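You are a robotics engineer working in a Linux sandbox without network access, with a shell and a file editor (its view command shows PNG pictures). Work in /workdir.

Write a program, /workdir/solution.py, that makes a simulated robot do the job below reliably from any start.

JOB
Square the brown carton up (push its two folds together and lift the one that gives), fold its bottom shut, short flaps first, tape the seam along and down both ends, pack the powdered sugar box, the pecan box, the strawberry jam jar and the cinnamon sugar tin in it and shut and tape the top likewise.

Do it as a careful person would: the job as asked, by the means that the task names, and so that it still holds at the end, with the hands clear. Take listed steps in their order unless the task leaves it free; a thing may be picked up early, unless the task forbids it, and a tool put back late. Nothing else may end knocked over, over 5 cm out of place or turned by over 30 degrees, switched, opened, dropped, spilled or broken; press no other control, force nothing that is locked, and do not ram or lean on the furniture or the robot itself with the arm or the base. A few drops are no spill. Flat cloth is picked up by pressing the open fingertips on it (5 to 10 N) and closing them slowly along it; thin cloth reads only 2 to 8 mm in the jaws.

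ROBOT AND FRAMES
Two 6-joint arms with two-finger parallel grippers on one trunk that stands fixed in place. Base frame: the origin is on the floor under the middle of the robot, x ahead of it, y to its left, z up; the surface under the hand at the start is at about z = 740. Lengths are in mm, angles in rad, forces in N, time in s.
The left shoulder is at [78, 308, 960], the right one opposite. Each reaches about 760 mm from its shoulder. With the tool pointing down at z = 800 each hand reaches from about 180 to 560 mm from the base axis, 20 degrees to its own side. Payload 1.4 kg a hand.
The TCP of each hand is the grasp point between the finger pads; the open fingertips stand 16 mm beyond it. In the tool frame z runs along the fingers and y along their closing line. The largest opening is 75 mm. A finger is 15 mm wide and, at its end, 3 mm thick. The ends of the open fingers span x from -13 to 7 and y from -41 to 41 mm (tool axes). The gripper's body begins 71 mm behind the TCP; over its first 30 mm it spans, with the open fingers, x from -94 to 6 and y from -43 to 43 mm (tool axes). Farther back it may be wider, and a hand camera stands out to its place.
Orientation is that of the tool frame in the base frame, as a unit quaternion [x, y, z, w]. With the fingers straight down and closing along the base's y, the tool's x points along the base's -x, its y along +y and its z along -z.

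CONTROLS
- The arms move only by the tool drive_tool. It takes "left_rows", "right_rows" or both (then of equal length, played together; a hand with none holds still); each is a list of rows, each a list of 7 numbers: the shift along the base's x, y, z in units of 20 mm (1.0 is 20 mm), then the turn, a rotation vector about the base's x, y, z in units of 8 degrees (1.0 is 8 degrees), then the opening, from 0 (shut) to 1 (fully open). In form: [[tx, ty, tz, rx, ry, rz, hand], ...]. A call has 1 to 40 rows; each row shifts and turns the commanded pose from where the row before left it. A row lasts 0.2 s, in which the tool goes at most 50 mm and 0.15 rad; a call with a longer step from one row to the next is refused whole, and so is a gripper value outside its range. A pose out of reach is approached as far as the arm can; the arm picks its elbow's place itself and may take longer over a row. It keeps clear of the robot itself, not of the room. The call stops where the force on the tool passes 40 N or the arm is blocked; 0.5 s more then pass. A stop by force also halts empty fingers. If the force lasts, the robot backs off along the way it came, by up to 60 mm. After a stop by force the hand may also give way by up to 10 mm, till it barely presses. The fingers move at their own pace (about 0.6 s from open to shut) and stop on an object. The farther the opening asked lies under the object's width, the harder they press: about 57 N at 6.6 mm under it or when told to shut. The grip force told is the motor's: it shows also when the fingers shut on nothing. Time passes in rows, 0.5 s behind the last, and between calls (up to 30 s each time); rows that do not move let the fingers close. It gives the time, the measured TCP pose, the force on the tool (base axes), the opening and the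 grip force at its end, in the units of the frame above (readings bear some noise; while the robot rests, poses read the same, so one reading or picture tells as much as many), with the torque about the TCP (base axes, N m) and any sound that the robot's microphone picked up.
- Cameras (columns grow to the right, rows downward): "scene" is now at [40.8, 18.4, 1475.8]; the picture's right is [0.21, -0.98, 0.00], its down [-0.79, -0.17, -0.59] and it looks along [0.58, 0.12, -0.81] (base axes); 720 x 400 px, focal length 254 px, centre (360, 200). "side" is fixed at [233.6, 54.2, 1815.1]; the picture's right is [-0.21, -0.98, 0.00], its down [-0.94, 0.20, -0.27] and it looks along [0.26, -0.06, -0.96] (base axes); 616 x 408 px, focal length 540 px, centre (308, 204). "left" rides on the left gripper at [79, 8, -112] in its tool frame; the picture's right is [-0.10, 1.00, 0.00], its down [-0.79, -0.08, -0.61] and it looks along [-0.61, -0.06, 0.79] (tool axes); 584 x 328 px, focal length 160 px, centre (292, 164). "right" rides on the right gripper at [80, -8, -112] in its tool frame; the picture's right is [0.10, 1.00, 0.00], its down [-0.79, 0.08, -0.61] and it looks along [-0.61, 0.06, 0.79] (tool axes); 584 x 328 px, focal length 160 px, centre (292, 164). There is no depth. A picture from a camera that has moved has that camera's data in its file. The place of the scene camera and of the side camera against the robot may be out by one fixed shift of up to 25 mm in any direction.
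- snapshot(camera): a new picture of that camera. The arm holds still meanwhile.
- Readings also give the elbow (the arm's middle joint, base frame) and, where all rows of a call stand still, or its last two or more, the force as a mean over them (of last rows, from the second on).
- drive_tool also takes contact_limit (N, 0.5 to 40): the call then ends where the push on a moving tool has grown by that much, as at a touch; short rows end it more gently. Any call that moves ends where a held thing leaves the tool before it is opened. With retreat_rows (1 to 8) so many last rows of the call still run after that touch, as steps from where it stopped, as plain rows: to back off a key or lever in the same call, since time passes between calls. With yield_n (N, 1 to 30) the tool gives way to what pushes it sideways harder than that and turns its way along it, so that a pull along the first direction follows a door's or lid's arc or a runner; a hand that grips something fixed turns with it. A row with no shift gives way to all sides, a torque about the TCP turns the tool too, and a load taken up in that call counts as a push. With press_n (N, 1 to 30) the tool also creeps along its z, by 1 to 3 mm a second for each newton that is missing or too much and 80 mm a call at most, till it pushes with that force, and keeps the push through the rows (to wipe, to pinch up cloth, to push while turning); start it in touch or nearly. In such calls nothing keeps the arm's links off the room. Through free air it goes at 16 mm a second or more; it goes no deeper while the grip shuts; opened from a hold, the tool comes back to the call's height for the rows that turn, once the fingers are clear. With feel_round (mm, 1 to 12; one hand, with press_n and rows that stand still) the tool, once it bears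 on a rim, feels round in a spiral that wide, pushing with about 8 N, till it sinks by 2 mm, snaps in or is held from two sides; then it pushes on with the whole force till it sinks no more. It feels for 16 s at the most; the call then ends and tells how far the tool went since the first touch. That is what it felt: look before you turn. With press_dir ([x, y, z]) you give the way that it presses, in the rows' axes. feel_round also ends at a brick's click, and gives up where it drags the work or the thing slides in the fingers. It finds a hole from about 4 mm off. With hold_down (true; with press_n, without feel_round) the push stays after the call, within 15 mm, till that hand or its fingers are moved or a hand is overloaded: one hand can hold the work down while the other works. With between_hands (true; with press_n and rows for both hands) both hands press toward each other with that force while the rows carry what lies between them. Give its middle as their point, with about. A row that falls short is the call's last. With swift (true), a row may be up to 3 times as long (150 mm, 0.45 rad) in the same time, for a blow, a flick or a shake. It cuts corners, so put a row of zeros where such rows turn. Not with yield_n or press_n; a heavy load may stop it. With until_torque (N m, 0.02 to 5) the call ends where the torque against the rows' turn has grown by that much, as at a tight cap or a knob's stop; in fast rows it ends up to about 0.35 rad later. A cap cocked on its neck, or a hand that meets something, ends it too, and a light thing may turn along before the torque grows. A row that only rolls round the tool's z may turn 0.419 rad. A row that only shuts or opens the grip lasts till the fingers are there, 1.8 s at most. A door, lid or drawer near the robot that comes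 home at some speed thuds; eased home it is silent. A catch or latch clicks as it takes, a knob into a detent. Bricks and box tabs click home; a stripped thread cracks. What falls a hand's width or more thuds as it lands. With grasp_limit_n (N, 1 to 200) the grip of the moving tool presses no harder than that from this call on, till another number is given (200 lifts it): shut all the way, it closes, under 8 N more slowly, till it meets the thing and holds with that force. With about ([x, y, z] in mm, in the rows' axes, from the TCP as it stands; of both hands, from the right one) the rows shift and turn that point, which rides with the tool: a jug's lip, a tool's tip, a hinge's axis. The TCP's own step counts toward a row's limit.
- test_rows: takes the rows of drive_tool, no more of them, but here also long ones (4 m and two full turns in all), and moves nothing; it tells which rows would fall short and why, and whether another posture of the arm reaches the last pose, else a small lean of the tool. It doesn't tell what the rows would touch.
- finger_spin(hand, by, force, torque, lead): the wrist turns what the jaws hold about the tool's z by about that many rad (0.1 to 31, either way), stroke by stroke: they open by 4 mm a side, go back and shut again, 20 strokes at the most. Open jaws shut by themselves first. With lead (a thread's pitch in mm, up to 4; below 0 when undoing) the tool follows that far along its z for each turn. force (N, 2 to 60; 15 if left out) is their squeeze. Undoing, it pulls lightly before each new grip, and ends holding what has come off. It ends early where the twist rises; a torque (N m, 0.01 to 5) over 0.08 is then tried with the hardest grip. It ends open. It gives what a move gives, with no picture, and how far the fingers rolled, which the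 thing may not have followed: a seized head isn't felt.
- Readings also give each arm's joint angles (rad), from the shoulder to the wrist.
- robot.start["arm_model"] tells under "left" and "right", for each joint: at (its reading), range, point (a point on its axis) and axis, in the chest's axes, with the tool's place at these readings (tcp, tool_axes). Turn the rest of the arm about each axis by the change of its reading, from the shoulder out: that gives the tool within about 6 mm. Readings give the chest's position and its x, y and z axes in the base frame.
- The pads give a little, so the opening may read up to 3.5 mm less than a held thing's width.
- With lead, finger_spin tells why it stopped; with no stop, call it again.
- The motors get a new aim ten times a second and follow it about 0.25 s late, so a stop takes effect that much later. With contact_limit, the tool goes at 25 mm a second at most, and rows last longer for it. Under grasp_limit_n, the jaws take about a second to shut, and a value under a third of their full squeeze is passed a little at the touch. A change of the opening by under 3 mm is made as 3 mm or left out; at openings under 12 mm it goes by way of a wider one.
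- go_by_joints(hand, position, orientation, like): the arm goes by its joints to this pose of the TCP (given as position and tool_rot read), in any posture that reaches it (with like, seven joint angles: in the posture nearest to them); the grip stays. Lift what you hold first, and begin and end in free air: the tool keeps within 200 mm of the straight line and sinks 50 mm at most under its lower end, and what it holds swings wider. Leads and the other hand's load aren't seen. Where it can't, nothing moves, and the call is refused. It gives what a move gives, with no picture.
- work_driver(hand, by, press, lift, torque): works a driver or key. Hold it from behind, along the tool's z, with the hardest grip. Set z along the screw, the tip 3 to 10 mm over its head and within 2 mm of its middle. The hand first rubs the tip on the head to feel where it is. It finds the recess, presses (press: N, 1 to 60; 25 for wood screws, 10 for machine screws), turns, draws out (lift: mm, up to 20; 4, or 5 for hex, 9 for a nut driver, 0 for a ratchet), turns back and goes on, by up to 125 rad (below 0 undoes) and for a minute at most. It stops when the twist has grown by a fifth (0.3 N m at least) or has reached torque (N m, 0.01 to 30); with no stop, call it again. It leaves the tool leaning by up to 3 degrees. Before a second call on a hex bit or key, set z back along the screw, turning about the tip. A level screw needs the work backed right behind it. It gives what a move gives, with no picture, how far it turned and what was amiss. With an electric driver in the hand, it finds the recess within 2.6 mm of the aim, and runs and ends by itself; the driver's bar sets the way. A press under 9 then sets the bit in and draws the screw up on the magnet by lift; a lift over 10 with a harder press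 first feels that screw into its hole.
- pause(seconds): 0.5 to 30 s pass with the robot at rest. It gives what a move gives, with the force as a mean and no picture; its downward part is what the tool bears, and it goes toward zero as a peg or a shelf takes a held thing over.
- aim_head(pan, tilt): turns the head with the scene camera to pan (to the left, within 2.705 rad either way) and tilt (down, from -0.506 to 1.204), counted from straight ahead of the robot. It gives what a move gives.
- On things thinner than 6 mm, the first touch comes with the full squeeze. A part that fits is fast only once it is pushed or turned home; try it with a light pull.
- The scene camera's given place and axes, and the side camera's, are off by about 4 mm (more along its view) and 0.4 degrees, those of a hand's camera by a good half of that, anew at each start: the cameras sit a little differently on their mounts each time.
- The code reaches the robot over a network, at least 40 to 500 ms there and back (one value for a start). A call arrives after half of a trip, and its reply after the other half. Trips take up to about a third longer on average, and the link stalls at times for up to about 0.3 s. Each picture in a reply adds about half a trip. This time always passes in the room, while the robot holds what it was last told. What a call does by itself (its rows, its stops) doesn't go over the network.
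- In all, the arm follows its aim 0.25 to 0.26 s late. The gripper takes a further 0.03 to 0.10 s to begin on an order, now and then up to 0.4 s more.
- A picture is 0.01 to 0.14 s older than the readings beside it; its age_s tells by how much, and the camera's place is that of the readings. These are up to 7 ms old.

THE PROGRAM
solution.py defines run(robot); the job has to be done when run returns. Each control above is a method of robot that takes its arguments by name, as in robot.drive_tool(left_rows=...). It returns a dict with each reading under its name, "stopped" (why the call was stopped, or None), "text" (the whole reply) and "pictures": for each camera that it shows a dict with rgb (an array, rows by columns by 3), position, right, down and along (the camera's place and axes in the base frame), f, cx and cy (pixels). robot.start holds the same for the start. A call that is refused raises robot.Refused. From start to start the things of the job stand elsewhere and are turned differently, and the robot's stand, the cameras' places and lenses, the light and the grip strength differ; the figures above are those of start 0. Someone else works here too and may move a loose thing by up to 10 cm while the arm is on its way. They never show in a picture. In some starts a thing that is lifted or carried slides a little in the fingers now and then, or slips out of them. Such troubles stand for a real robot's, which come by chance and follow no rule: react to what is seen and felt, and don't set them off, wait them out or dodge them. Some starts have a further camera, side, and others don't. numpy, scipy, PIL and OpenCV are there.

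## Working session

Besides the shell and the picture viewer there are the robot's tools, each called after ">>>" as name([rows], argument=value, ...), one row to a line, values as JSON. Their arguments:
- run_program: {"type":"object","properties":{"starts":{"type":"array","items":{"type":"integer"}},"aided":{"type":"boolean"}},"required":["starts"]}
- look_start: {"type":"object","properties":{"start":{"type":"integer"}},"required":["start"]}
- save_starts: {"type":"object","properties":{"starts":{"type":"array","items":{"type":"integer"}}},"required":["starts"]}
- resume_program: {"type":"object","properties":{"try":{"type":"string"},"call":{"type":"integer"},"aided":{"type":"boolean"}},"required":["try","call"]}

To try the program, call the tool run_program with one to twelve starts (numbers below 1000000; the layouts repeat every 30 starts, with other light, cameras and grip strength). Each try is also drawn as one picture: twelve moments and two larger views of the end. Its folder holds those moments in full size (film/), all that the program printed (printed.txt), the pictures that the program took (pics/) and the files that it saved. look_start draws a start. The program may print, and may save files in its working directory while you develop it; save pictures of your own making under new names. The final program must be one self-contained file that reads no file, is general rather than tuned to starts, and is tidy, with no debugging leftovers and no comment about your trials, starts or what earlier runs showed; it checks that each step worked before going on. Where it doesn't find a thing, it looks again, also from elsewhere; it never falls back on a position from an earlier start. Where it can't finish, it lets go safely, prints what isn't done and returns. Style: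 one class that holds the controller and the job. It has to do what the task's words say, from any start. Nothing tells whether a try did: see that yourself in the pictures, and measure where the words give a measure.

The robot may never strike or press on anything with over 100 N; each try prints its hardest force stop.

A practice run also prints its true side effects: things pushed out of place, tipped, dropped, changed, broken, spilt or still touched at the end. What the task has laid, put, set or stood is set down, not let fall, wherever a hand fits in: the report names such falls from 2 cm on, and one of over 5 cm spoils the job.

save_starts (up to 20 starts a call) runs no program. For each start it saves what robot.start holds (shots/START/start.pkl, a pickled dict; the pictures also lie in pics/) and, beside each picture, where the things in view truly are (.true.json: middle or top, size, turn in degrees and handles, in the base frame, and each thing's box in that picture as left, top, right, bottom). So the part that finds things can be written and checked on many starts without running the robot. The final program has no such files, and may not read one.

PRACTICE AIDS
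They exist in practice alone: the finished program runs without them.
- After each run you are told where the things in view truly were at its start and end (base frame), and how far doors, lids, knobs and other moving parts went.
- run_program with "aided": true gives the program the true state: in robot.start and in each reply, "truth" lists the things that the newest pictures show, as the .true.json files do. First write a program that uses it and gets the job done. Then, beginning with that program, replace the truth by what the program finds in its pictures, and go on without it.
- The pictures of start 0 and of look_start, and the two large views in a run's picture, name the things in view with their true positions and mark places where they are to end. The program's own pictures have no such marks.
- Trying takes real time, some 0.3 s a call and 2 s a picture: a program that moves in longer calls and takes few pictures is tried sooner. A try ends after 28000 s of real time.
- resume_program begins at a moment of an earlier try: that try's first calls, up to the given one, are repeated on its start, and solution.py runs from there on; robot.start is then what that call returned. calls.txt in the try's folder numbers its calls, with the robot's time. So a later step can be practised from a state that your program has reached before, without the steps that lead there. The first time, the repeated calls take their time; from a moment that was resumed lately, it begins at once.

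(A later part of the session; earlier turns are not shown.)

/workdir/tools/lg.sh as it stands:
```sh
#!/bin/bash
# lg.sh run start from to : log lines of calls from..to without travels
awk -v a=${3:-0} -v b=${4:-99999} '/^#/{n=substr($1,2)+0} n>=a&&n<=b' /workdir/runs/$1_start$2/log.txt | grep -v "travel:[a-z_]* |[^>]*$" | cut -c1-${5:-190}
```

```bash
cd /workdir; cat src/b_ctl.py
```

```text
    # ------------------------------------------------------------------ the arms' model

    def solve(self, hand, point, rot):
        """The joint angles for a TCP pose, and how many degrees they keep from their limits."""
        wrist = point - rot @ vec(44, 0, 166.3) - self.arm[hand].base
        yaw = atan2(wrist[1], wrist[0])
        local = rot_z(-yaw) @ rot @ FLANGE.T
        swing = math.degrees(math.asin(np.clip(local[1, 0], -1, 1)))
        pitch = wrap(atan2(-local[2, 0], local[0, 0]) - 60) + 60
        rest = rot_z(-swing) @ rot_y(-pitch) @ local
        out = math.hypot(wrist[0], wrist[1]) - 20 - 74 * cos(pitch)
        up = wrist[2] + 74 * sin(pitch)
        span, upper, fore = math.hypot(out, up), 264, 252.3
        bend = math.degrees(math.acos(np.clip(
            (span ** 2 - upper ** 2 - fore ** 2) / (2 * upper * fore), -1, 1)))
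        shoulder = atan2(out, up) - atan2(fore * sin(bend), upper + fore * cos(bend))
        elbow = bend + 13.76
        q = vec(yaw, shoulder, elbow, pitch + 90 - shoulder - elbow, swing,
                atan2(rest[2, 1], rest[1, 1]))
        stretch = bend - 10 - max(0, span - upper - fore)
        motors = q - self.arm[hand].offset
        return q, min((motors - LOW).min(), (HIGH - motors).min(), stretch / 2, 160 - elbow)

    def forward(self, hand, q):
        """The TCP pose for these joint angles, with each joint's place and axis."""
        place, rot, places, axes = self.arm[hand].base, LEVEL, [], []
        chain = ((rot_z, 2, 0, (20, 0, 0)), (rot_y, 1, 0, (0, 0, 264)),
                 (rot_y, 1, -90, (245, 0, 60)), (rot_y, 1, 0, (74, 0, 0)),
                 (rot_z, 2, 0, (0, 0, 0)), (rot_x, 0, 0, (166.3, 0, -44)))
        for angle, (about, axis, zero, link) in zip(q, chain):
            places.append(place)
            axes.append(rot[:, axis])
            rot = rot @ about(angle + zero)
            place = place + rot @ link
        return place, rot @ FLANGE, np.array(places), np.array(axes)

    def torques(self, hand, q, force, at):
        """The joint torques (N m) that push with a force at a point of the tool."""
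        point, rot, places, axes = self.forward(hand, q)
        return np.cross(axes, point + rot @ at - places) @ force / 1000

    def lag(self, hand, q, torque):
        """How far each joint trails its command for friction, and how far it sags."""
        point, rot, places, axes = self.forward(hand, q)
        middles = [*(places[1:4] + places[2:5]) / 2, point + rot @ vec(-40, 0, -115)]
        masses = (1.3, 1., .5, 1.)
        lever = np.zeros(6)
        for j in (1, 2, 3):
            arm = sum(m * (c - places[j]) for m, c in zip(masses[j - 1:], middles[j - 1:]))
            lever[j] = np.cross(arm, -UP) @ axes[j] / 1000
        friction = vec(.33, .77, .26, 1.23, 1, .89)
        friction += vec(0, .95, 1.45, 2.25, 0, 0) * np.abs(lever - torque / 9.8)
        return friction, vec(0, -.35 * lever[1], -.1, 0, 0, 0)

    # ------------------------------------------------------------------ moving

    def call(self, control, **arguments):
        reply = getattr(self.robot, control)(**arguments)
        if 'left_position' in reply:
            self.reply = reply
        return reply

    def reading(self, hand):
        """The TCP pose as the motors tell it."""
        return (vec(*self.reply[hand + '_position']),
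                Rotation.from_quat(self.reply[hand + '_tool_rot']).as_matrix())

    def joints(self, hand):
        """The joint angles, put right by what the cameras have shown."""
        q, side = np.degrees(self.reply[hand + '_joint angles']), self.arm[hand].side
        return vec(-side * q[0], q[1], q[3], q[4], side * (q[5] - 90), -side * q[6]) + self.arm[hand].offset

    def pose(self, hand):
        """The TCP pose as it truly is."""
        point, rot = self.forward(hand, self.joints(hand))[:2]
        return point + self.arm[hand].bias, rot

    def width(self, hand):
        return self.reply[hand + '_grip_width']

    def where(self, hand):
        """Where the hand's working point has got to."""
        point, rot = self.pose(hand)
        return point + rot @ self.arm[hand].at

    def aim(self, hand):
        """The waypoint that the hand was last sent to."""
        arm = self.arm[hand]
        point, rot = self.forward(hand, arm.q)[:2]
        return way(point + rot @ arm.at + arm.bias, rot, arm.at, arm.grip, arm.force)

    def take_over(self, hand):
        """Goes on from where the hand is, as the robot does after a stop."""
        arm = self.arm[hand]
        arm.q, arm.command, arm.force = self.joints(hand), self.reading(hand), ZERO
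        arm.slack, arm.push, arm.trim = np.zeros(6), np.zeros(6), np.zeros(6)

    def posture(self, hand, w):
        return self.solve(hand, w.point - w.rot @ w.at - self.arm[hand].bias, w.rot)

    def leg(self, hand, start, end, shares, by_joints):
        """Joint angles along a straight leg, or along one that is straight in the joints."""
        first, last = self.posture(hand, start)[0], self.posture(hand, end)[0]
        if by_joints:
            return [first + (last - first) * u for u in shares]
        origin = start.point + start.rot @ (end.at - start.at)
        turn = turn_of(end.rot @ start.rot.T)
        return [self.posture(hand, way(origin + (end.point - origin) * u,
                                       turned(turn * u) @ start.rot, end.at))[0] for u in shares]

    def go(self, pace=25, rows=1, rest=1, by_joints=False, squeeze=None, **ways):
        """Takes each named hand through its waypoints, in step; pace is in mm a row."""
        ways = {hand: w if isinstance(w, list) else [w] for hand, w in ways.items()}
        now = {hand: self.aim(hand) for hand in ways}
        plan = {hand: [] for hand in ways}
        for k in range(max(map(len, ways.values()))):
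            goal, count = {}, rows
            for hand, stops in ways.items():
                w, old = stops[min(k, len(stops) - 1)], now[hand]
                given = {key: value for key, value in vars(w).items() if value is not None}
                goal[hand] = new = Record(**{**vars(old), **given})
                if w.point is None:
                    new.at = old.at
                poses = [self.forward(hand, q)[:2] for q in
                         self.leg(hand, old, new, np.linspace(0, 1, 5), by_joints)]
                for (p0, r0), (p1, r1) in zip(poses, poses[1:]):
                    count = max(count, 4 * np.linalg.norm(p1 - p0) / pace,
                                4 * np.linalg.norm(turn_of(r1 @ r0.T)) / min(7, 2.5 + pace / 8))
                count = max(count, np.linalg.norm(new.force - old.force) / 2.5)
            count = math.ceil(count - 1e-3)
            shares = np.arange(1, count + 1) / count
            for hand, new in goal.items():
                old = now[hand]
                plan[hand] += [(q, new.grip, old.force + (new.force - old.force) * u, new.at)
                               for q, u in zip(self.leg(hand, old, new, shares, by_joints), shares)]
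            now = goal
        self.play(plan, rest, squeeze)

    def row(self, hand, q, grip, force, at):
        """One row toward these joint angles, leading them by friction, sag and the wanted push."""
        arm = self.arm[hand]
        torque = self.torques(hand, q, force, at)
        if arm.weight:
            torque = torque + self.torques(hand, q, UP * arm.weight[0], arm.weight[1])
        push = np.degrees(torque / STIFFNESS)
        if force.any():
            lead = self.forward(hand, q + 1.15 * push)[0] - self.forward(hand, q)[0]
            push = push * min(1, FARTHEST_LEAD / np.linalg.norm(lead))
        arm.slack = np.clip(arm.slack + (q - arm.q + .3 * (push - arm.push)) / .12, -1, 1)
        arm.trim = arm.trim * np.exp(-np.abs(q - arm.q) / 2)
        arm.q, arm.push, arm.grip, arm.force, arm.at = q, push, grip, force, at
        friction, sag = self.lag(hand, q, torque)
        wanted = q - arm.offset + arm.slack * friction + sag + arm.trim + push
        point, rot = self.forward(hand, np.clip(wanted, LOWEST_AIM, HIGH - .5))[:2]
        shift, turn = point - arm.command[0], turn_of(rot @ arm.command[1].T)
        share = min(1, 49 / (np.linalg.norm(shift) + 1e-9), 8.4 / (np.linalg.norm(turn) + 1e-9))
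        arm.command = arm.command[0] + shift * share, turned(turn * share) @ arm.command[1]
        return [*map(float, shift * share / 20), *map(float, turn * share / 8), float(grip / OPEN)]

    def play(self, plan, rest, squeeze):
        """Sends a plan in calls of 40 rows at most. A flap that slips off a finger is no stop."""
        plan = {hand: steps + steps[-1:] * rest for hand, steps in plan.items()}
        limit = {} if squeeze is None else {'grasp_limit_n': squeeze}
        total, sent, slips = len(next(iter(plan.values()))), 0, 0
        while sent < total:
            rows = {hand + '_rows': [self.row(hand, *step) for step in steps[sent:sent + 40]]
                    for hand, steps in plan.items()}
            stop = self.call('drive_tool', **rows, **limit)['stopped'] or ''
            lost = [hand for hand in HANDS if self.arm[hand].cargo and self.width(hand) < 12]
            if 'left the tool' in stop and slips < 3 and not lost:
                sent += int(stop.split('row')[1].split()[0].strip(':,')) - 1
                for hand in HANDS:
                    arm = self.arm[hand]
                    arm.command = self.reading(hand)
                    steps = plan.get(hand, [(arm.q, arm.grip, arm.force, arm.at)] * total)
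                    plan[hand] = steps[:sent] + steps[sent:sent + 1] * 2 + steps[sent:]
                total, slips = total + 2, slips + 1
            elif stop or 'out of reach' in self.reply['text']:
                for hand in HANDS if stop else plan:
                    self.take_over(hand)
                raise Trouble(stop.split('(the')[0] or 'a pose is out of reach')
            elif lost:
                raise Trouble(f'the {lost[0]} hand has lost what it held')
            else:
                sent += 40

    def settle(self, *hands):
        """Trims the command of hands in free air till they read what was asked."""
        for _ in range(3):
            plan = {}
            for hand in hands:
                arm = self.arm[hand]
                error = np.clip(arm.q, LOWEST_AIM + arm.offset + .5, HIGH + arm.offset - 1) - self.joints(hand)
                miss = np.linalg.norm(self.where(hand) - self.aim(hand).point)
                if miss > 2 or np.abs(error).max() > .7:
                    large, ahead = np.abs(error) > .15, error * arm.slack > .9 * np.abs(error)
                    arm.trim = np.where(large, np.where(ahead, np.clip(arm.trim + error, -4, 4), 0), arm.trim)
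                    arm.slack = np.where(large, np.sign(error), arm.slack)
                    plan[hand] = [(arm.q, arm.grip, arm.force, arm.at)]
            if not plan:
                return
            self.play(plan, 2, None)

    def step(self, hand, shift, pace=15, **changes):
        self.go(pace, **{hand: moved(self.aim(hand), shift, **changes)})

    # ------------------------------------------------------------------ keeping clear

    def shape(self, hand, grip):
        """The hand as boxes and as points on them, in the tool's axes."""
        half = round(grip / 6) * 3
        if (hand, half) not in self.shapes:
            rail, lens = 65 - half * .58, 8 * self.arm[hand].side
            parts = [((-94, -rail, -101), (6, rail, -71)), ((-77, -33, -200), (-11, 33, -101)),
                     ((-11, lens - 6, -140), (70, lens + 6, -118)),
                     ((70, lens - 14, -136), (103, lens + 14, -103))]
            points = [point for part in parts for point in edge_points(*block(ZERO, LEVEL, *part))]
            for side, back in product((1, -1), (0, 10, 20, 32, 45, 59, 73, 87)):
                wide, thick = 13 + .93 * max(0, back - 5), half + 3 + .2 * back
                points += [(x, side * thick, 16 - back) for x in np.linspace(-wide, 7, 3)]
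                if back in (20, 45, 87):
                    parts.append(((-wide, side * half, 16 - back), (7, side * thick, 16 - back * .4)))
            self.shapes[hand, half] = parts, np.array(points)
        return self.shapes[hand, half]

    def hand_blocks(self, hand, w=None, cargo=True):
        """A hand and its forearm as an obstacle, where it is or at a waypoint."""
        w = w or self.aim(hand)
        point = w.point - w.rot @ w.at
        blocks = [block(point, w.rot, *part) for part in self.shape(hand, w.grip or 0)[0]]
        places, axes = self.forward(hand, self.posture(hand, w)[0])[2:]
        for a, b in (places[2:4], places[3:5], (places[4] + axes[4] * 45, places[4] + axes[4] * 78)):
            blocks.append(block(a, frame(b - a, vec(.01, .02, 1)), (-42, -42, -20),
                                (42, 42, np.linalg.norm(b - a) + 20)))
        return blocks + [(point + w.rot @ middle, w.rot @ axes, half)
                         for middle, axes, half in self.arm[hand].cargo if cargo]

    def load(self, hand, blocks=(), weight=None):
        """Notes what the hand now carries: boxes of the room, and their weight with its point."""
        w, arm = self.aim(hand), self.arm[hand]
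        point = w.point - w.rot @ w.at
        arm.cargo = [((middle - point) @ w.rot, w.rot.T @ axes, half) for middle, axes, half in blocks]
        arm.outline = [edge_points(*part) for part in arm.cargo]
        arm.weight = weight and (weight[0], (weight[1] - point) @ w.rot)

    @staticmethod
    def thing_block(thing):
        return block(thing.foot, rot_z(thing.yaw), thing.size * vec(-.5, -.5, 0), thing.size * vec(.5, .5, 1))

    def room(self, carton=True, but=None):
        """What stands about, as boxes: table, leaflet, trunk, tray, things, tape gun and carton."""
        blocks = [block(ZERO, LEVEL, (self.edge, -900, 600), (1200, 900, TABLE)),
                  block(vec(self.edge + 400, 0, TABLE), rot_y(12), (0, -560, 0), (300, 200, 320)),
                  block(ZERO, LEVEL, (-200, -480, 925), (176, 480, 950))]
        blocks += [self.thing_block(thing) for thing in (self.tray, *self.things)
                   if thing is not but and not thing.held and not thing.done]
        if self.gun is not but and not self.gun.held:
            blocks += [block(self.gun.foot, rot_z(self.gun.yaw), *part) for part in GUN_PARTS]
        return blocks + (self.carton_blocks() if carton else [])

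    @staticmethod
    def gaps(points, blocks):
        """Each point's distance from the nearest box, below 0 inside."""
        middles, axes, halves = map(np.array, zip(*blocks))
        out = np.abs((points[None] - middles[:, None]) @ axes) - halves[:, None]
        return (np.linalg.norm(np.maximum(out, 0), axis=2) + np.minimum(out.max(2), 0)).min(0)

    def clearance(self, hand, q, grip, blocks, bare=0, cargo=True):
        """The least gap between arm and boxes, leaving out so many mm of the fingertips."""
        point, rot, places, axes = self.forward(hand, q)
        points = self.shape(hand, grip)[1]
        points = np.vstack([points[points[:, 2] <= 16 - bare], *self.arm[hand].outline * cargo])
        links = np.vstack([np.linspace(places[2], places[3], 7), places[4] + axes[4] * 62])
        gaps = self.gaps(np.vstack([point + self.arm[hand].bias + points @ rot.T, links]), blocks)
        return min(gaps[:-8].min(), (gaps[-8:] - (42, 40, 37, 33, 29, 25, 22, 36)).min())

    def rate(self, hand, ways, blocks=None, bare=25, floor=-1e9):
        """How well a hand can take these waypoints: the least of its reach and its clearance."""
        postures = [self.posture(hand, w) for w in ways]
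        worth = min(1.5 * margin for _, margin in postures)
        for w, (q, _) in zip(ways, postures):
            if worth > floor and w.force is not None:
                led = q - self.arm[hand].offset + np.degrees(self.torques(hand, q, w.force, w.at) / STIFFNESS)
                worth = min(worth, 3 * (led - LOW).min() + 6, 3 * (HIGH - led).min() + 6)
            if worth > floor and blocks:
                worth = min(worth, self.clearance(hand, q, w.grip or 0, blocks, bare, False))
        return worth

    def choose(self, hand, options, blocks=None, bare=25, enough=20):
        """The first option (name, waypoints) that rates well enough, else the best, with its rate."""
        best = (-1e9, None, None)
        for name, ways in options:
            worth = self.rate(hand, ways, blocks, bare, best[0])
            if worth > best[0]:
                best = (worth, name, ways)
                if worth >= enough:
                    break
        return best

    def travel(self, hand, goal, pace=40):
        """Goes to a waypoint in free air, round whatever is in the way."""
        self.arm[hand].bias = ZERO
        blocks = self.room() + self.hand_blocks(HANDS[hand == 'left'])
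        start = self.aim(hand)
        goal = moved(goal, force=ZERO, grip=start.grip if goal.grip is None else goal.grip)
        first, last = self.posture(hand, start)[0], self.posture(hand, goal)[0]
        ends = [self.clearance(hand, q, goal.grip, blocks) for q in (first, last)]

        def raised(q, by):
            """The arm drawn up and in at its shoulder and elbow."""
            return q + vec(0, -by, -.2 * by, .2 * by, 0, 0)

        middle, best = (first + last) / 2, (-1e9, None)
        routes = [[]] + [[raised(middle, by)] for by in (8, 16, 26)]
        for by in (6, 14, 24):
            routes += [[raised(first, by)], [raised(last, by)], [raised(first, by), raised(last, by)],
                       [raised(first, by), raised(middle, by + 10), raised(last, by)]]
        for route in routes:
            stops = [first, *route, last]
            path = np.vstack([np.linspace(a, b, 2 + int(np.abs(b - a).max() / 6))
                              for a, b in zip(stops, stops[1:])])
            points = np.array([self.forward(hand, q)[0] for q in path])
            worth = 0
            for q, point in zip(path, points):
                wanted = min(30, *(gap + .25 * np.linalg.norm(point - end) - 1
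                                   for gap, end in zip(ends, points[[0, -1]])))
                worth = min(worth, self.clearance(hand, q, goal.grip, blocks) - wanted)
                if worth < best[0]:
                    break
            if worth > best[0]:
                best = (worth, route)
            if worth >= 0:
                break
        vias = [way(*self.forward(hand, q)[:2], grip=goal.grip, force=ZERO) for q in best[1]]
        self.go(pace, by_joints=True, **{hand: vias + [goal]})

    def aside(self, hand):
        """A place for a hand out of the scene camera's view of the work."""
        side = self.arm[hand].side
        return way(vec(330, 440 * side, 990), tool(20 * side, 20, 180 + 20 * side))

    def park(self, *hands):
        for hand in hands:
            if np.linalg.norm(self.aim(hand).point - self.aside(hand).point) > 30:
                self.travel(hand, self.aside(hand))

    def let_go(self, **shifts):
        """Ends all pushing where these hands are, and draws them off by the given shifts."""
        here = {hand: changed(self.aim(hand), point=self.where(hand), force=ZERO) for hand in shifts}
        self.go(12, **{hand: [w, moved(w, shifts[hand] / 5), moved(w, shifts[hand])] for hand, w in here.items()})
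```

```bash
cd /workdir; cat src/c_see.py
```

```text
    # ------------------------------------------------------------------ fitting shapes to pictures

    def picture(self, camera, cargo=True):
        """Takes a picture, with the camera's true pose and what the arms and their cargo hide."""
        shot = self.call('snapshot', camera=camera)['pictures'][camera]
        u, _, vt = np.linalg.svd(np.column_stack([shot['right'], shot['down'], shot['along']]))
        light = np.log(cv2.GaussianBlur(np.float32(shot['rgb']), (0, 0), .7) + DARK)
        view = Record(name=camera, place=vec(*shot['position']), axes=u @ vt, f=shot['f'], light=light,
                      centre=vec(shot['cx'], shot['cy']) - .5, fields={}, free=np.ones(light.shape[:2], np.float32),
                      arms=np.vstack([box_plates(*part) for hand in HANDS if hand != camera
                                      for part in self.arm_blocks(hand)]))
        if camera == 'scene':
            view.place, view.axes = view.place + self.scene_error[:3], turned(self.scene_error[3:]) @ view.axes
            view.pivot = view.place
            return view
        (read, read_rot), (point, rot) = self.reading(camera), self.pose(camera)
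        view.place, view.axes = point + rot @ read_rot.T @ (view.place - read), rot @ read_rot.T @ view.axes
        view.pivot, half = self.where(camera), self.width(camera) / 2
        finger = np.array([(7, -1, 18), (-13, 4, 18), (7, 4, 18), (7, 24, -62), (7, -1, -62), (-80, -1, -62)])
        finger = finger + (0, half, 0)
        body = [*product((6, -80), (-45, 45), (-64, -90)), (-11, -30, -150), (-11, 30, -150)]
        for corners in (finger, finger * (1, -1, 1), np.array(body), *self.arm[camera].outline * cargo):
            cv2.fillConvexPoly(view.free, cv2.convexHull(np.int32(self.project(view, point + corners @ rot.T))), 0)
        view.free = cv2.erode(view.free, np.ones((7, 7)))
        return view

    def arm_blocks(self, hand):
        places = self.forward(hand, self.joints(hand))[2]
        upper = block(places[1], frame(places[2] - places[1], vec(.01, 1, .02)), (-45, -45, 0), (45, 45, 300))
        return self.hand_blocks(hand, way(*self.pose(hand), grip=self.width(hand)), cargo=False) + [upper]

    @staticmethod
    def project(view, points):
        local = (points - view.place) @ view.axes
        return local[..., :2] / np.maximum(local[..., 2:], 5) * view.f + view.centre

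    @staticmethod
    def rays(view, pixels):
        return np.column_stack([(pixels - view.centre) / view.f, np.ones(len(pixels))]) @ view.axes.T

    @staticmethod
    def read(image, pixels):
        return map_coordinates(image, [pixels[..., 1], pixels[..., 0]], order=1, mode='nearest')

    @staticmethod
    def peek(view, image, pixels, layer=0):
        """The image's nearest pixels: rougher than `read`, and faster."""
        high, wide = view.free.shape
        columns, rows = (np.clip(pixels[..., k] + .5, 0, size - 1).astype(np.int32) for k, size in ((0, wide), (1, high)))
        return image.ravel()[(layer * high + rows) * wide + columns]

    def shows(self, view, points):
        """Which points are in the picture and not hidden by an arm."""
        pixels, depth = self.project(view, points), (points - view.place) @ view.axes[:, 2]
        return ((depth > 25) & (np.abs(pixels - view.centre) < view.centre - 3).all(1) & (self.peek(view, view.free, pixels) > 0)
                & (first_hit(view.arms, view.place, self.rays(view, pixels))[0] > depth))

    @staticmethod
    def edge_field(view, tint, blur):
        """The sharp edges in a tint, one layer for each direction, the layers set one below the other."""
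        if (tint, 0) not in view.fields:
            blends = np.float32([TINTS[name] for name in ((tint, 'tape') if tint == 'card' else (tint,))])
            image, layers = cv2.transform(view.light, blends), []
            fine, broad = ([cv2.Sobel(soft, -1, *order) / 8 for order in ((1, 0), (0, 1))]
                           for soft in (image, cv2.GaussianBlur(image, (0, 0), 3)))
            y, x = np.mgrid[-4:5, -4:5]
            for a in np.arange(DIRECTIONS) * 180 / DIRECTIONS:
                line = np.exp(-((x * cos(a) + y * sin(a)) / .6) ** 2 - ((y * cos(a) - x * sin(a)) / 3.6) ** 2)
                slope = cv2.filter2D(cv2.addWeighted(fine[0], cos(a), fine[1], sin(a), 0), -1, line / line.sum())
                sharp = np.abs(slope) - np.abs(cv2.addWeighted(broad[0], cos(a), broad[1], sin(a), 0)) * 1.2
                sharp = np.maximum(0, sharp if sharp.ndim == 2 else np.maximum(sharp[..., 0], sharp[..., 1])) ** 2
                layers.append(sharp)
            layers = np.array(layers)
            layers /= cv2.dilate(layers.max(0), np.ones((3, 3))) + FAINT ** 2
            if tint == 'card':
                layers *= cv2.dilate(cv2.erode(np.clip(image[..., 1] * 14 - .8, 0, 1), np.ones((3, 3))), np.ones((7, 7)))
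            view.fields[tint, 0] = layers.reshape(-1, layers.shape[2])
        if (tint, blur) not in view.fields:
            soft = cv2.GaussianBlur(view.fields[tint, 0], (0, 0), blur).reshape(DIRECTIONS, *view.free.shape)
            soft = np.minimum(1, (soft - soft.mean(0)) * (.9 + 1.6 * blur))
            soft[:, [0, -1]] = soft[:, :, [0, -1]] = 0
            view.fields[tint, blur] = soft.reshape(-1, soft.shape[2])
        return view.fields[tint, blur]

    def contours(self, view, plates, hidden=True):
        """Points on the plates' rims that should show as edges, a few pixels apart."""
        nearest = max(40, np.linalg.norm(plates[:, 0] - view.place, axis=1).min())
        apart = min(3.5 if view.name == 'scene' else 7, np.abs(plates[:, 1:3]).max() * view.f / nearest / 4)
        spacing, marks = max(4, .8 * apart * nearest / view.f), []
        for k, plate in enumerate(plates):
            if plate[3, 0]:
                marks += [(k, 1, cos(a), sin(a), 0, -sin(a), cos(a)) for a in range(0, 360, 6)]
            for side, sign in () if plate[3, 0] else product((1, 2), (1, -1)):
                count = max(1, round(2 * np.linalg.norm(plate[side]) / spacing))
                marks += [(k, 1, u, sign, 0, 1, 0) if side == 1 else (k, 1, sign, u, 0, 0, 1)
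                          for u in (2 * np.arange(count) + 1) / count - 1]
        marks = np.array(marks)
        index, mix = marks[:, 0].astype(int), marks[:, 1:4]
        points, run = (np.einsum('nk,nkd->nd', part, plates[index, :3]) for part in (mix, marks[:, 4:]))
        pixels, depth = self.project(view, points), (points - view.place) @ view.axes[:, 2]
        tangent = self.project(view, points + run / np.linalg.norm(run, axis=1)[:, None]) - pixels
        stretch = np.linalg.norm(tangent, axis=1)
        normal = tangent[:, ::-1] * (1, -1) / (stretch[:, None] + 1e-9)
        aside = np.maximum(1.2, 2.5 * view.f / np.maximum(depth, 25))[:, None] * normal
        (far_a, hit_a), (far_b, hit_b) = (first_hit(plates, view.place, self.rays(view, pixels + sign * aside))
                                          for sign in (1, -1))
        facing = np.cross(plates[:, 1], plates[:, 2])
        facing /= np.linalg.norm(facing, axis=1)[:, None]
        rim = (far_a > 1e5) != (far_b > 1e5)
        jump = np.abs(((plates[hit_a, 0] - plates[hit_b, 0]) * facing[hit_a]).sum(1))
        crease = (np.abs((facing[hit_a] * facing[hit_b]).sum(1)) < .8) & (far_a + far_b > 2 * depth - 1)
        real = (np.maximum(far_a, far_b) > 1e5) | crease | ((jump > 6) & (np.abs(far_a - far_b) > 9 + .01 * depth))
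        real &= first_hit(plates * vec(1, .99, .99, 1)[:, None], view.place, self.rays(view, pixels))[0] > depth - 3
        real &= (stretch * depth > .25 * view.f) & (self.shows(view, points) if hidden else True)
        kept = np.flatnonzero(real)[np.argsort(~rim[real], kind='stable')]
        kept = kept[np.unique(np.floor(pixels[kept] / apart) @ (1, 1e5), return_index=True)[1]]
        normal = (normal * np.where(far_a > far_b, 1, -1)[:, None])[kept]
        return Record(index=index[kept], mix=mix[kept], points=points[kept], pixels=pixels[kept], normal=normal,
                      rim=rim[kept], layer=np.int32(np.round(np.arctan2(*normal.T[::-1]) / np.pi * DIRECTIONS)) % DIRECTIONS)

    def match(self, view, tint, blur, pixels, layer):
        """How well each point lies on an edge that runs its way, up to 1."""
        return self.peek(view, self.edge_field(view, tint, blur), pixels, layer)

    def fit(self, view, build, start, doubt, tint):
        """Moves the parameters of a shape, within their covariance, till its edges lie on the picture's.

        Tells the parameters and their new covariance, how many points should show, the share of
        these that do, and a score to compare fits by.
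        """
        root, count, random = np.linalg.cholesky(doubt), len(start), np.random.default_rng(0)

        def linear(change):
            marks = self.contours(view, build(start + root @ change))
            nudged = [self.project(view, np.einsum('nk,nkd->nd', marks.mix,
                                                   build(start + root @ (change + step))[marks.index, :3]))
                      for step in np.eye(count) / 20]
            return marks, (np.array(nudged) - marks.pixels) * 20

        def worth(changes, blur):
            pixels = marks.pixels + np.tensordot(changes, slopes, 1)
            return self.match(view, tint, blur, pixels, marks.layer).sum(1) * .4 - (changes ** 2).sum(1) / 2

        marks, slopes = linear(np.zeros(count))
        if len(marks.index) < 8:
            return Record(values=start, doubt=doubt, points=0, share=0., score=0.)
        _, sway, modes = np.linalg.svd((slopes * marks.normal).sum(2).T / math.sqrt(len(marks.index)), full_matrices=False)
        modes = modes[:max(1, (sway > .4).sum())]
        crowd = random.normal(size=(1200, len(modes))) * random.uniform(.4, 1.5, (1200, 1)) @ modes
        for blur in (4, 4, 2, 2, 2, 1) if sway[0] > 3 else (2, 2, 1, 1):
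            best = crowd[np.argsort(-worth(crowd, blur))[:50]]
            mixes = random.integers(50, size=(3, 500))
            crowd = np.vstack([best, best[mixes[0]] + .45 * (best[mixes[1]] - best[mixes[2]])])
        change = crowd[np.argmax(worth(crowd, 1))]
        for reach in (2.5, 1.7, 1.2):
            marks, slopes = linear(change)
            across, offsets = (slopes * marks.normal).sum(2).T, np.arange(-6, 6.1, .5)
            probes = marks.pixels[:, None] + offsets[:, None] * marks.normal[:, None]
            probes[..., 1] += marks.layer[:, None] * len(view.free)
            profile = self.read(self.edge_field(view, tint, 0), probes)
            base = change
            for _ in range(3):
                miss = offsets - (across @ (change - base))[:, None]
                pull = profile * np.exp(-(miss / reach) ** 2 / 2)
                support = pull.sum(1)
                weight = (.8 if view.name == 'scene' else .25) * support / (support + 1)
                knowledge = across.T @ (across * weight[:, None]) + np.eye(count)
                error = (pull * miss).sum(1) / (support + 1e-9)
                change = change + np.linalg.solve(knowledge, 1.4 * across.T @ (weight * error) - change)
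        found = (profile * np.exp(-(miss / 2) ** 2 / 2)).max(1)
        return Record(values=start + root @ change, doubt=root @ np.linalg.inv(knowledge) @ root.T, points=len(found),
                      share=found.sum() / max(1, len(found)), score=(found - .45).sum() - change @ change / 2)

    def scan(self, view, build, tint, middle, reach, period, count=3):
        """The best few (x, y, yaw) near a place where a shape's outline stands out in its tint."""
        scale = view.f / max(60, (middle - view.place) @ view.axes[:, 2])
        radius = np.linalg.norm(self.contours(view, build(vec(*middle[:2], 0)), False).points - middle, axis=1).max()
        step = np.clip(radius / 16, 1.4 / scale, 4.5 / scale)
        turns = np.linspace(-90 - period / 2, -90 + period / 2, 1 + int(period * radius / step / 80), endpoint=False)
        shifts = np.array(list(product(np.arange(-reach, reach + 1, step), repeat=2))) @ np.eye(2, 3)
        image, scores = view.light @ np.float32(TINTS[tint]), []
        for yaw in turns:
            marks = self.contours(view, build(vec(*middle[:2], yaw)), False)
            rim = np.flatnonzero(marks.rim)[::1 + marks.rim.sum() // 50]
            pixels, aside = self.project(view, marks.points[rim] + shifts[:, None]), marks.normal[rim] * step * scale
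            contrast = self.peek(view, image, pixels - aside) - self.peek(view, image, pixels + aside)
            scores.append((np.tanh(contrast / .1) * self.peek(view, view.free, pixels)).mean(1))
        scores, found = np.array(scores), []
        for _ in range(count):
            turn, k = np.unravel_index(scores.argmax(), scores.shape)
            found.append(Record(values=vec(*(middle + shifts[k])[:2], turns[turn]), score=scores.max()))
            near = np.abs(wrap(turns - turns[turn], period or 360)) < 20
            scores[np.ix_(near, np.linalg.norm(shifts - shifts[k], axis=1) < 30)] = -1
        return found

    def measure(self, views, build, start, spread, tint, least=.5):
        """Fits a shape to several pictures, and learns from them how far off the cameras and hands are."""
        n, hands = len(start), [view.name for view in views if view.name in HANDS]
        state = np.concatenate([start, np.zeros(30)])
        doubt = block_diag(np.diag(np.square(spread)), self.doubt * bool(hands), np.diag(np.tile(HAND_DOUBT, 2) ** 2))
        fits = {}
        for view in views:
            link = np.eye(n + 6, n + 30)
            if view.name in HANDS:
                k = HANDS.index(view.name)
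                places, axes = self.forward(view.name, self.joints(view.name))[2:]
                link[n:, n:] = np.eye(6, 30, 18 + 6 * k)
                link[n:, n + 6 + 6 * k:n + 12 + 6 * k] = np.hstack([np.radians(np.cross(axes, view.pivot - places)), axes]).T
            before = link @ doubt @ link.T + np.eye(n + 6) * 1e-6
            fit = fits[view.name] = self.fit(view, lambda v: shifted(build(v[:n]), view.pivot, -v[n:]), link @ state, before, tint)
            fit.good = fit.share > least and fit.points > 14
            if fit.good:
                rot = turned(fit.values[-3:])
                view.place = view.pivot + rot @ (view.place - view.pivot) + fit.values[n:-3]
                view.axes = rot @ view.axes
                gain = doubt @ link.T @ np.linalg.inv(before)
                state, doubt = state + gain @ (fit.values - link @ state), doubt - gain @ (before - fit.doubt) @ gain.T
        if hands:
            self.doubt = doubt[n:n + 18, n:n + 18]
            self.scene_error = self.scene_error + state[n:n + 6]
            for k, arm in enumerate(self.arm.values()):
                offset = state[n + 6 + 6 * k:n + 12 + 6 * k]
                arm.offset, arm.q = arm.offset + offset, arm.q + offset
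                arm.bias = arm.bias + state[n + 18 + 6 * k:n + 21 + 6 * k]
        return state[:n], fits
```

```bash
cd /workdir; cat src/e_flaps.py; tools/lg.sh 093 32 150 244 170 | grep -v "set_gun\|take_gun\|find r"
```

```text
    # ------------------------------------------------------------------ folding the flaps

    def on_short_flap(self, side, angle, grip=OPEN, out=0., push=1.):
        """The right hand astride a short flap's crease, its inner finger bearing on the flap.

        While the flap is steep the finger's sloping back cams its edge over, so that the push is
        mostly downward and the light carton stays put.
        """
        inward = vec(-side, 0, 0)
        up_flap, off_flap = (inward * sin(angle) + UP * cos(angle),
                             UP * sin(angle) - inward * cos(angle))
        if angle < 45:
            tip = up_flap * FLAP - unit(inward + UP) * 18
        else:
            tip = up_flap * np.interp(angle, (45, 90), (FLAP - 18, 56))
        tip = vec(side * LENGTH / 2, -30, self.carton.hinge) + tip + off_flap * 3.5 + UP * out
        lean = np.interp(angle, (58, 112), (36, 0))
        rot = rot_y(-side * lean) @ tool(90, np.interp(angle, (45, 130), (14 - 7 * side, 3)), -90)
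        slant = np.interp(angle, (0, 55, 90), (16, 20, 0))
        force = (inward * sin(slant) - UP * cos(slant)) * push * np.interp(
            angle, (0, 20, 45, 70, 100, 160), (3.3, 4, 6.5, 7.5, 4, 1.5))
        return way(self.at(*tip), rot_z(self.carton.yaw) @ rot, (-3, side * (grip / 2 + 1.5), 16), grip,
                   self.along(*force))

    def fold_short(self, side):
        """Folds a short flap far into the carton, so that it springs back to level."""
        name = 'right' if side > 0 else 'left'
        start = min(self.carton.flaps[name], 60)
        self.line_up(right=self.on_short_flap(side, start, out=35, push=0))
        self.go(6, right=self.on_short_flap(side, start, push=0))
        for part in ((12, 25), (35, 45, 60), (75, 95)):
            self.go(5, right=[self.on_short_flap(side, max(a, start)) for a in part])
        if side * (self.where('right') - self.aim('right').point) @ self.along(1, 0, 0) > 18:
            self.let_go(right=UP * 70)
        else:
            farthest = (160, 26) if self.carton.hinge == HINGE_INVERTED else (152, 33)
            self.go(4, right=[self.on_short_flap(side, *stop) for stop in ((120, 56), (140, 44), farthest)])
            self.go(6, right=[self.on_short_flap(side, 140, 42), self.on_short_flap(side, 117, 54, push=0)])
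            self.go(12, right=[self.on_short_flap(side, 80, 54, 35, 0), self.on_short_flap(side, 45, 54, 55, 0)])
            self.carton.flaps[name] = 92
        self.look('right', flaps=[name])
        if self.carton.flaps[name] > 62:
            self.folded.append(side)

    def open_shorts(self):
        """The sides of the short flaps that are still up; first the one whose push squares the carton."""
        return sorted({-1, 1} - {*self.folded}, key=lambda side: side * (90.5 - self.carton.shear))

    def fold_next_short(self):
        self.return_gun()
        self.centre_open()
        self.fold_short(self.open_shorts()[0])

    def on_long_flap(self, side, angle, back=0., lift=0., grip=0., press=0.):
        """The left fingers round the left end of a long flap that is folded by this angle."""
        fold = rot_x(side * angle)
        point = vec(-88 - back, side * WIDTH / 2, self.carton.hinge + 4 + lift) + fold @ vec(0, 0, 50)
        rot = rot_z(self.carton.yaw) @ rot_y(back / 8 * sin(angle)) @ fold @ tool(0, 82, 180)
        return way(self.at(*point), rot, grip=grip, force=-press * UP)

    def presser(self, y, up, press=0., grip=0., x=77.):
        """The right hand's farther fingertip on the right end of the long flaps."""
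        rot = self.tool(100, 16, 195) if x < 100 else self.tool(75, 38, 215)
        side = np.sign(rot[:, 1] @ self.along(0, 1, 0))
        return way(self.at(x, y, self.carton.hinge + 6 + up), rot, (-3, side * grip / 2, 16), grip, -press * UP)

    def keeper(self, up, press=0., back=0.):
        """The left fingertips on both long flaps, astride the seam."""
        return way(self.at(-60 - back, 0, self.carton.hinge + 6 + up), self.tool(0, 49, 180), (7, 0, 16), 30,
                   -press * UP)

    def roll_long(self, side, press):
        """Pinches a long flap and rolls it over as far as the lower finger lets it."""
        name = 'far' if side > 0 else 'near'
        self.line_up(left=self.on_long_flap(side, self.carton.flaps[name], 60, grip=44))
        start = self.carton.flaps[name]
        self.go(10, left=self.on_long_flap(side, start, grip=44))
        self.pinch_flap()
        self.go(10, left=[self.on_long_flap(side, a, press=press) for a in np.linspace(start, 74, 7)])
        self.carton.flaps[name] = 74

    def leave_long(self, side):
        self.go(rows=4, left=self.on_long_flap(side, 72, 0, 3, 16))
        self.go(10, left=self.on_long_flap(side, 72, 55, 3, 16))

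    def fold_longs(self):
        """Folds both long flaps, the right hand holding each in turn, and leaves the left one on both."""
        self.roll_long(1, 4.5)
        self.look(loose=True)
        self.travel('right', self.presser(10, 55, x=125))
        self.go(10, right=[self.presser(20, 38), self.presser(20, 14), self.presser(20, 14, 5)])
        self.leave_long(1)
        self.go(5, right=self.presser(20, 0, 11))
        self.carton.flaps['far'] = 88
        self.roll_long(-1, 4)
        self.go(6, right=[self.presser(26, 39, 4), *(self.presser(26, 39, 4, grip) for grip in (14, 28, 42))], rows=2)
        self.go(6, right=self.presser(21, 14, 10, 42))
        self.leave_long(-1)
        self.go(5, right=self.presser(21, 0, 16, 42))
        self.carton.flaps.update(near=88, far=88)
        self.go(12, left=[self.on_long_flap(-1, 72, 75, 40, 16), self.keeper(45, back=30), self.keeper(22)])
        self.look('left')
        self.go(5, left=self.keeper(0))
        self.go(rows=5, left=self.keeper(0, 9), right=self.presser(21, 0, 0, 42))
        self.go(12, right=[self.presser(21, 30, 0, 42), self.presser(0, 55, 0, 42, 125)])

    def shut_flaps(self):
        """Folds the long flaps, and tacks them with tape while the left hand keeps them down."""
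        self.return_gun()
        self.centre_open()
        self.fold_longs()
        for harder in (0, 2, 4):
            self.roll_seam(20, harder)
            self.look()
            if self.tape_shows('scene', (59, 76, 93)).sum() > 1:
                break
        else:
            raise Trouble('no tape shows on the flaps')
        self.let_go(left=self.along(-60, 0, 60))
        self.look_at_flaps()
        if not self.carton.taped:
            raise Trouble('the long flaps have sprung open')
#150 roll_seam:8 r(12,-5,5) e(-8,-5,-6) F(-1,0,-7) w22 R(7,-6,9) | c 413,-242,126 yaw -62 th 88 bB=90 fB=90 lB=90 rB=90 fT=3  >>heard: rip
#151 roll_seam:9 r(125,1,60) e(1,1,0) F(0,0,0) w22 R(119,0,63) | c 413,-242,126 yaw -62 th 88 bB=90 fB=90 lB=90 rB=90 fT=3  >>heard: snap
  #152 look s62 R(119,0,63) err(1,6,0,-1) 
   tape scene {} ##.
#153 let_go:shut_flaps l(-125,-7,242) e(-1,-2,3) F(0,0,0) w30 R(120,-1,63) | c 413,-242,126 yaw -62 th 88 bB=90 fB=90 lB=90 rB=90
  #154 look s60 R(120,-1,63) err(1,6,0,0) n=87/90 f=92/90
== tape the bottom 0 (call 154)
  #156 hold (1,-2,-2) (0,-1,-1)
  #162 look s60 l65 r(148,-1,-12)d(3,-1,3) l(-146,-1,155)d(-3,1,-2) R(146,-1,-9) err(2,6,0,0) 
#164 roll_end:4 l(-113,3,156) e(-2,3,-1) F(4,0,-2) w0 r(123,2,-14) e(1,2,0) F(0,0,0) w22 R(120,0,-12) | c 413,-242,126 yaw -62 th 88 
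  #165 look s58 r(124,0,-13)d(2,-2,1) R(120,0,-12) err(2,6,0,0) 
#166 roll_end:5 l(-107,3,154) e(-3,4,-2) F(4,0,-2) w0 r(120,2,-13) e(5,2,1) F(0,0,-1) w22 R(114,0,-10) | c 415,-242,126 yaw -62 th 88 
#167 roll_end:6 l(-106,4,157) e(-2,4,0) F(10,0,-3) w0 r(113,3,-13) e(-2,3,1) F(-6,0,-1) w22 R(115,-1,-12) | c 414,-243,126 yaw -62 th 88   >>heard: rip
  #168 look s60 r(115,0,-11)d(2,-2,1) R(115,-1,-12) err(1,6,0,0) 
#169 roll_end:8 r(117,2,-30) e(2,2,0) F(-6,0,-3) w22 R(115,-2,-30) | c 416,-243,126 yaw -61 th 88   >>heard: rip
  #170 look s60 r(117,-1,-29)d(1,0,1) R(115,-2,-30) err(1,6,0,0) 
#171 roll_end:9 r(119,1,-45) e(4,1,1) F(-6,1,-2) w22 R(114,1,-46) | c 417,-245,128 yaw -61 th 88   >>heard: rip
#172 roll_end:10 l(-119,4,157) e(1,4,1) F(2,0,-1) w0 r(133,3,-39) e(-2,3,1) F(0,-1,0) w22 R(122,5,-38) | c 417,-245,126 yaw -62 th 88 
#173 roll_end:11 l(-163,-2,157) e(1,-2,0) F(-1,0,0) w0 r(99,3,40) e(-1,3,0) F(0,-1,0) w22 R(90,5,41) | c 417,-245,126 yaw -62 th 88 
  #174 hold (0,-2,-2) (1,-1,-1)
  #179 look s55 r(78,4,31)d(-3,6,0) R(74,1,33) err(2,6,0,-2) 
#181 roll_seam:4 r(85,-1,7) e(-1,-1,-4) F(0,0,-6) w22 R(77,0,10) | c 417,-245,126 yaw -61 th 88   >>heard: snap, rip
  #182 look s56 r(85,1,6)d(-1,2,0) R(77,0,10) err(1,6,0,-1) 
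#183 roll_seam:7 r(23,-4,7) e(-12,-4,-4) F(0,0,-6) w22 R(18,-7,10) | c 417,-245,126 yaw -62 th 88   >>heard: rip, rip
  #184 look s52 r(20,-6,5)d(-2,-2,-2) R(18,-7,10) err(3,6,0,-2) 
#185 roll_seam:8 r(-27,-6,4) e(-12,-6,-7) F(0,0,-6) w22 R(-30,-6,10) | c 417,-245,126 yaw -62 th 88   >>heard: rip, rip
#186 roll_seam:9 r(125,2,59) e(0,2,0) F(0,-1,0) w22 R(123,1,64) | c 417,-245,126 yaw -62 th 88   >>heard: snap
== tape the bottom 1 (call 192)
  #199 look s55 l71 r62 l(-134,-41,155)d(-2,2,-4) r(141,0,149)d(5,-2,-2) err(1,6,0,-1) 
#201 bring_to_spot:8 l(-105,-41,160) e(-1,1,1) F(2,0,-1) w0 r(113,4,151) e(9,4,1) F(-2,0,-2) w0 | c 419,-245,126 yaw -60 th 88 
#202 bring_to_spot:9 l(-105,-39,160) e(-1,3,1) F(6,1,-1) w0 r(111,3,151) e(7,3,1) F(-5,-1,-2) w0 | c 419,-245,127 yaw -60 th 88 
#203 bring_to_spot:10 l(-112,-30,161) e(2,-6,2) F(3,2,0) w0 r(100,25,151) e(7,4,0) F(-5,-1,-2) w0 | c 426,-229,127 yaw -56 th 88 
#204 let_go:bring_to_spot l(-140,-47,175) e(2,1,4) F(0,0,0) w0 r(148,-31,199) e(2,-1,-2) F(-1,0,-1) w0 | c 428,-228,126 yaw -56 th 88 
  #205 look s58 err(2,6,0,-1) 
  #209 look s58 r81 r(202,57,153)d(2,2,-5) err(2,6,0,-1) 
   tape scene {} ....#######.
   tape scene {'end': -1} ...
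   tape right {'end': 1} ###
  #224 hold (-1,-2,-1) (1,-1,-2)
  #229 look s60 r(89,2,39)d(3,2,4) R(83,0,44) err(2,6,0,-1) 
#231 roll_seam:4 r(84,-2,4) e(-2,-2,-7) F(0,0,-6) w22 R(75,-5,10) | c 428,-228,126 yaw -56 th 88   >>heard: rip
  #232 look s58 r(85,-3,4)d(1,-1,0) R(75,-5,10) err(2,6,0,-1) 
#233 roll_seam:7 r(24,-4,5) e(-12,-4,-6) F(-1,0,-6) w22 R(16,-8,9) | c 428,-228,126 yaw -56 th 88   >>heard: rip, rip
  #234 look s56 r(22,-6,3)d(-1,-1,-1) R(16,-8,9) err(2,6,0,-1) 
#235 roll_seam:8 r(-27,-7,3) e(-12,-7,-8) F(-1,0,-6) w22 R(-33,-6,9) | c 428,-228,126 yaw -56 th 88   >>heard: rip, rip
#236 roll_seam:9 r(126,2,60) e(1,2,0) F(0,-1,0) w22 R(119,3,66) | c 428,-228,126 yaw -56 th 88   >>heard: snap
== tape the bottom 2 (call 244)
  #247 look s60 r77 r(202,59,162)d(2,1,-3) err(2,6,0,-1) 
   tape scene {} ....#######.
   tape scene {'end': -1} ...
   tape right {'end': 1} ###
```

```bash
cd /workdir; for s in 32 38 44 47; do echo "--- $s"; grep -h "roll_seam:4\|tape scene {}\|roll_seam:7" runs/093_start$s/log.txt | awk '/roll_seam:4/{match($0,/r\([^)]*\)/);a=substr($0,RSTART,RLENGTH);match($0,/R\([^)]*\)/);printf "%s %s %s  ",$1,a,substr($0,RSTART,RLENGTH)} /tape scene/{print $NF}'; done; tools/pn.py 2 3 380,110,600,260 093_32#182s 093_32#168s 093_44#407s 093_44#388s
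```

```text
--- 32
#146 r(84,-3,4) R(78,-5,9)  ##.
#181 r(85,-1,7) R(77,0,10)  ....#######.
#231 r(84,-2,4) R(75,-5,10)  ....#######.
#263 r(88,-4,2) R(82,-4,9)  ....########
#350 r(87,-1,4) R(78,-4,10)  ###########.
#405 r(83,-3,3) R(75,-4,10)  ###########.
#443 r(86,-5,1) R(77,-7,9)  ###########.
#480 r(89,-8,1) R(75,-8,10)  ###########.
#517 r(90,-6,2) R(81,-7,10)  ###########.
#554 r(89,-6,2) R(77,-7,10)  ###########.
#592 r(85,-3,2) R(73,-4,10)  --- 38
#263 r(85,-8,2) R(77,-10,10)  ##.
#298 r(83,-7,3) R(73,-5,10)  ....#######.
#335 r(80,-8,5) R(71,-9,10)  ....#######.
#372 r(84,-8,4) R(75,-10,9)  ....#######.
#409 r(85,-9,2) R(74,-10,10)  ....#######.
#452 r(82,-11,3) R(73,-12,11)  ....#######.
#489 r(81,-10,2) R(72,-10,10)  ....#######.
#528 r(80,-11,2) R(71,-11,10)  ....#######.
....#######.
#583 r(85,-9,2) R(74,-10,11)  ....#######.
#620 r(82,-9,1) R(73,-10,10)  --- 44
#215 r(84,-4,6) R(80,-2,10)  ##.
#255 r(84,-3,5) R(77,-3,9)  ....#######.
#305 r(82,-3,4) R(74,-1,10)  ....#######.
#336 r(82,-5,3) R(76,-1,9)  ....#######.
#373 r(82,-5,3) R(75,-2,10)  ....#######.
#406 r(84,-6,4) R(78,-4,9)  ....#######.
#443 r(83,-3,3) R(75,-2,10)  ....#######.
#476 r(84,-4,3) R(76,-1,10)  ....#######.
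#508 r(79,-5,3) R(70,-4,10)  ....#######.
#544 r(81,-6,4) R(72,-4,10)  ....#######.
--- 47
#192 r(84,-3,7) R(84,0,9)  ###
#229 r(83,-3,6) R(79,0,9)  ....########
#327 r(85,-4,7) R(77,0,11)  ###########.
#363 r(84,-5,5) R(78,-3,10)  ###########.
#400 r(86,-3,11) R(78,0,10)  ###########.
#436 r(83,-5,5) R(78,-4,10)  ###########.
#472 r(80,-5,4) R(74,-3,10)  ###########.
#507 r(82,-4,5) R(77,-1,10)  ###########.
###########.
#560 r(87,-7,4) R(83,-4,10)  ############
```

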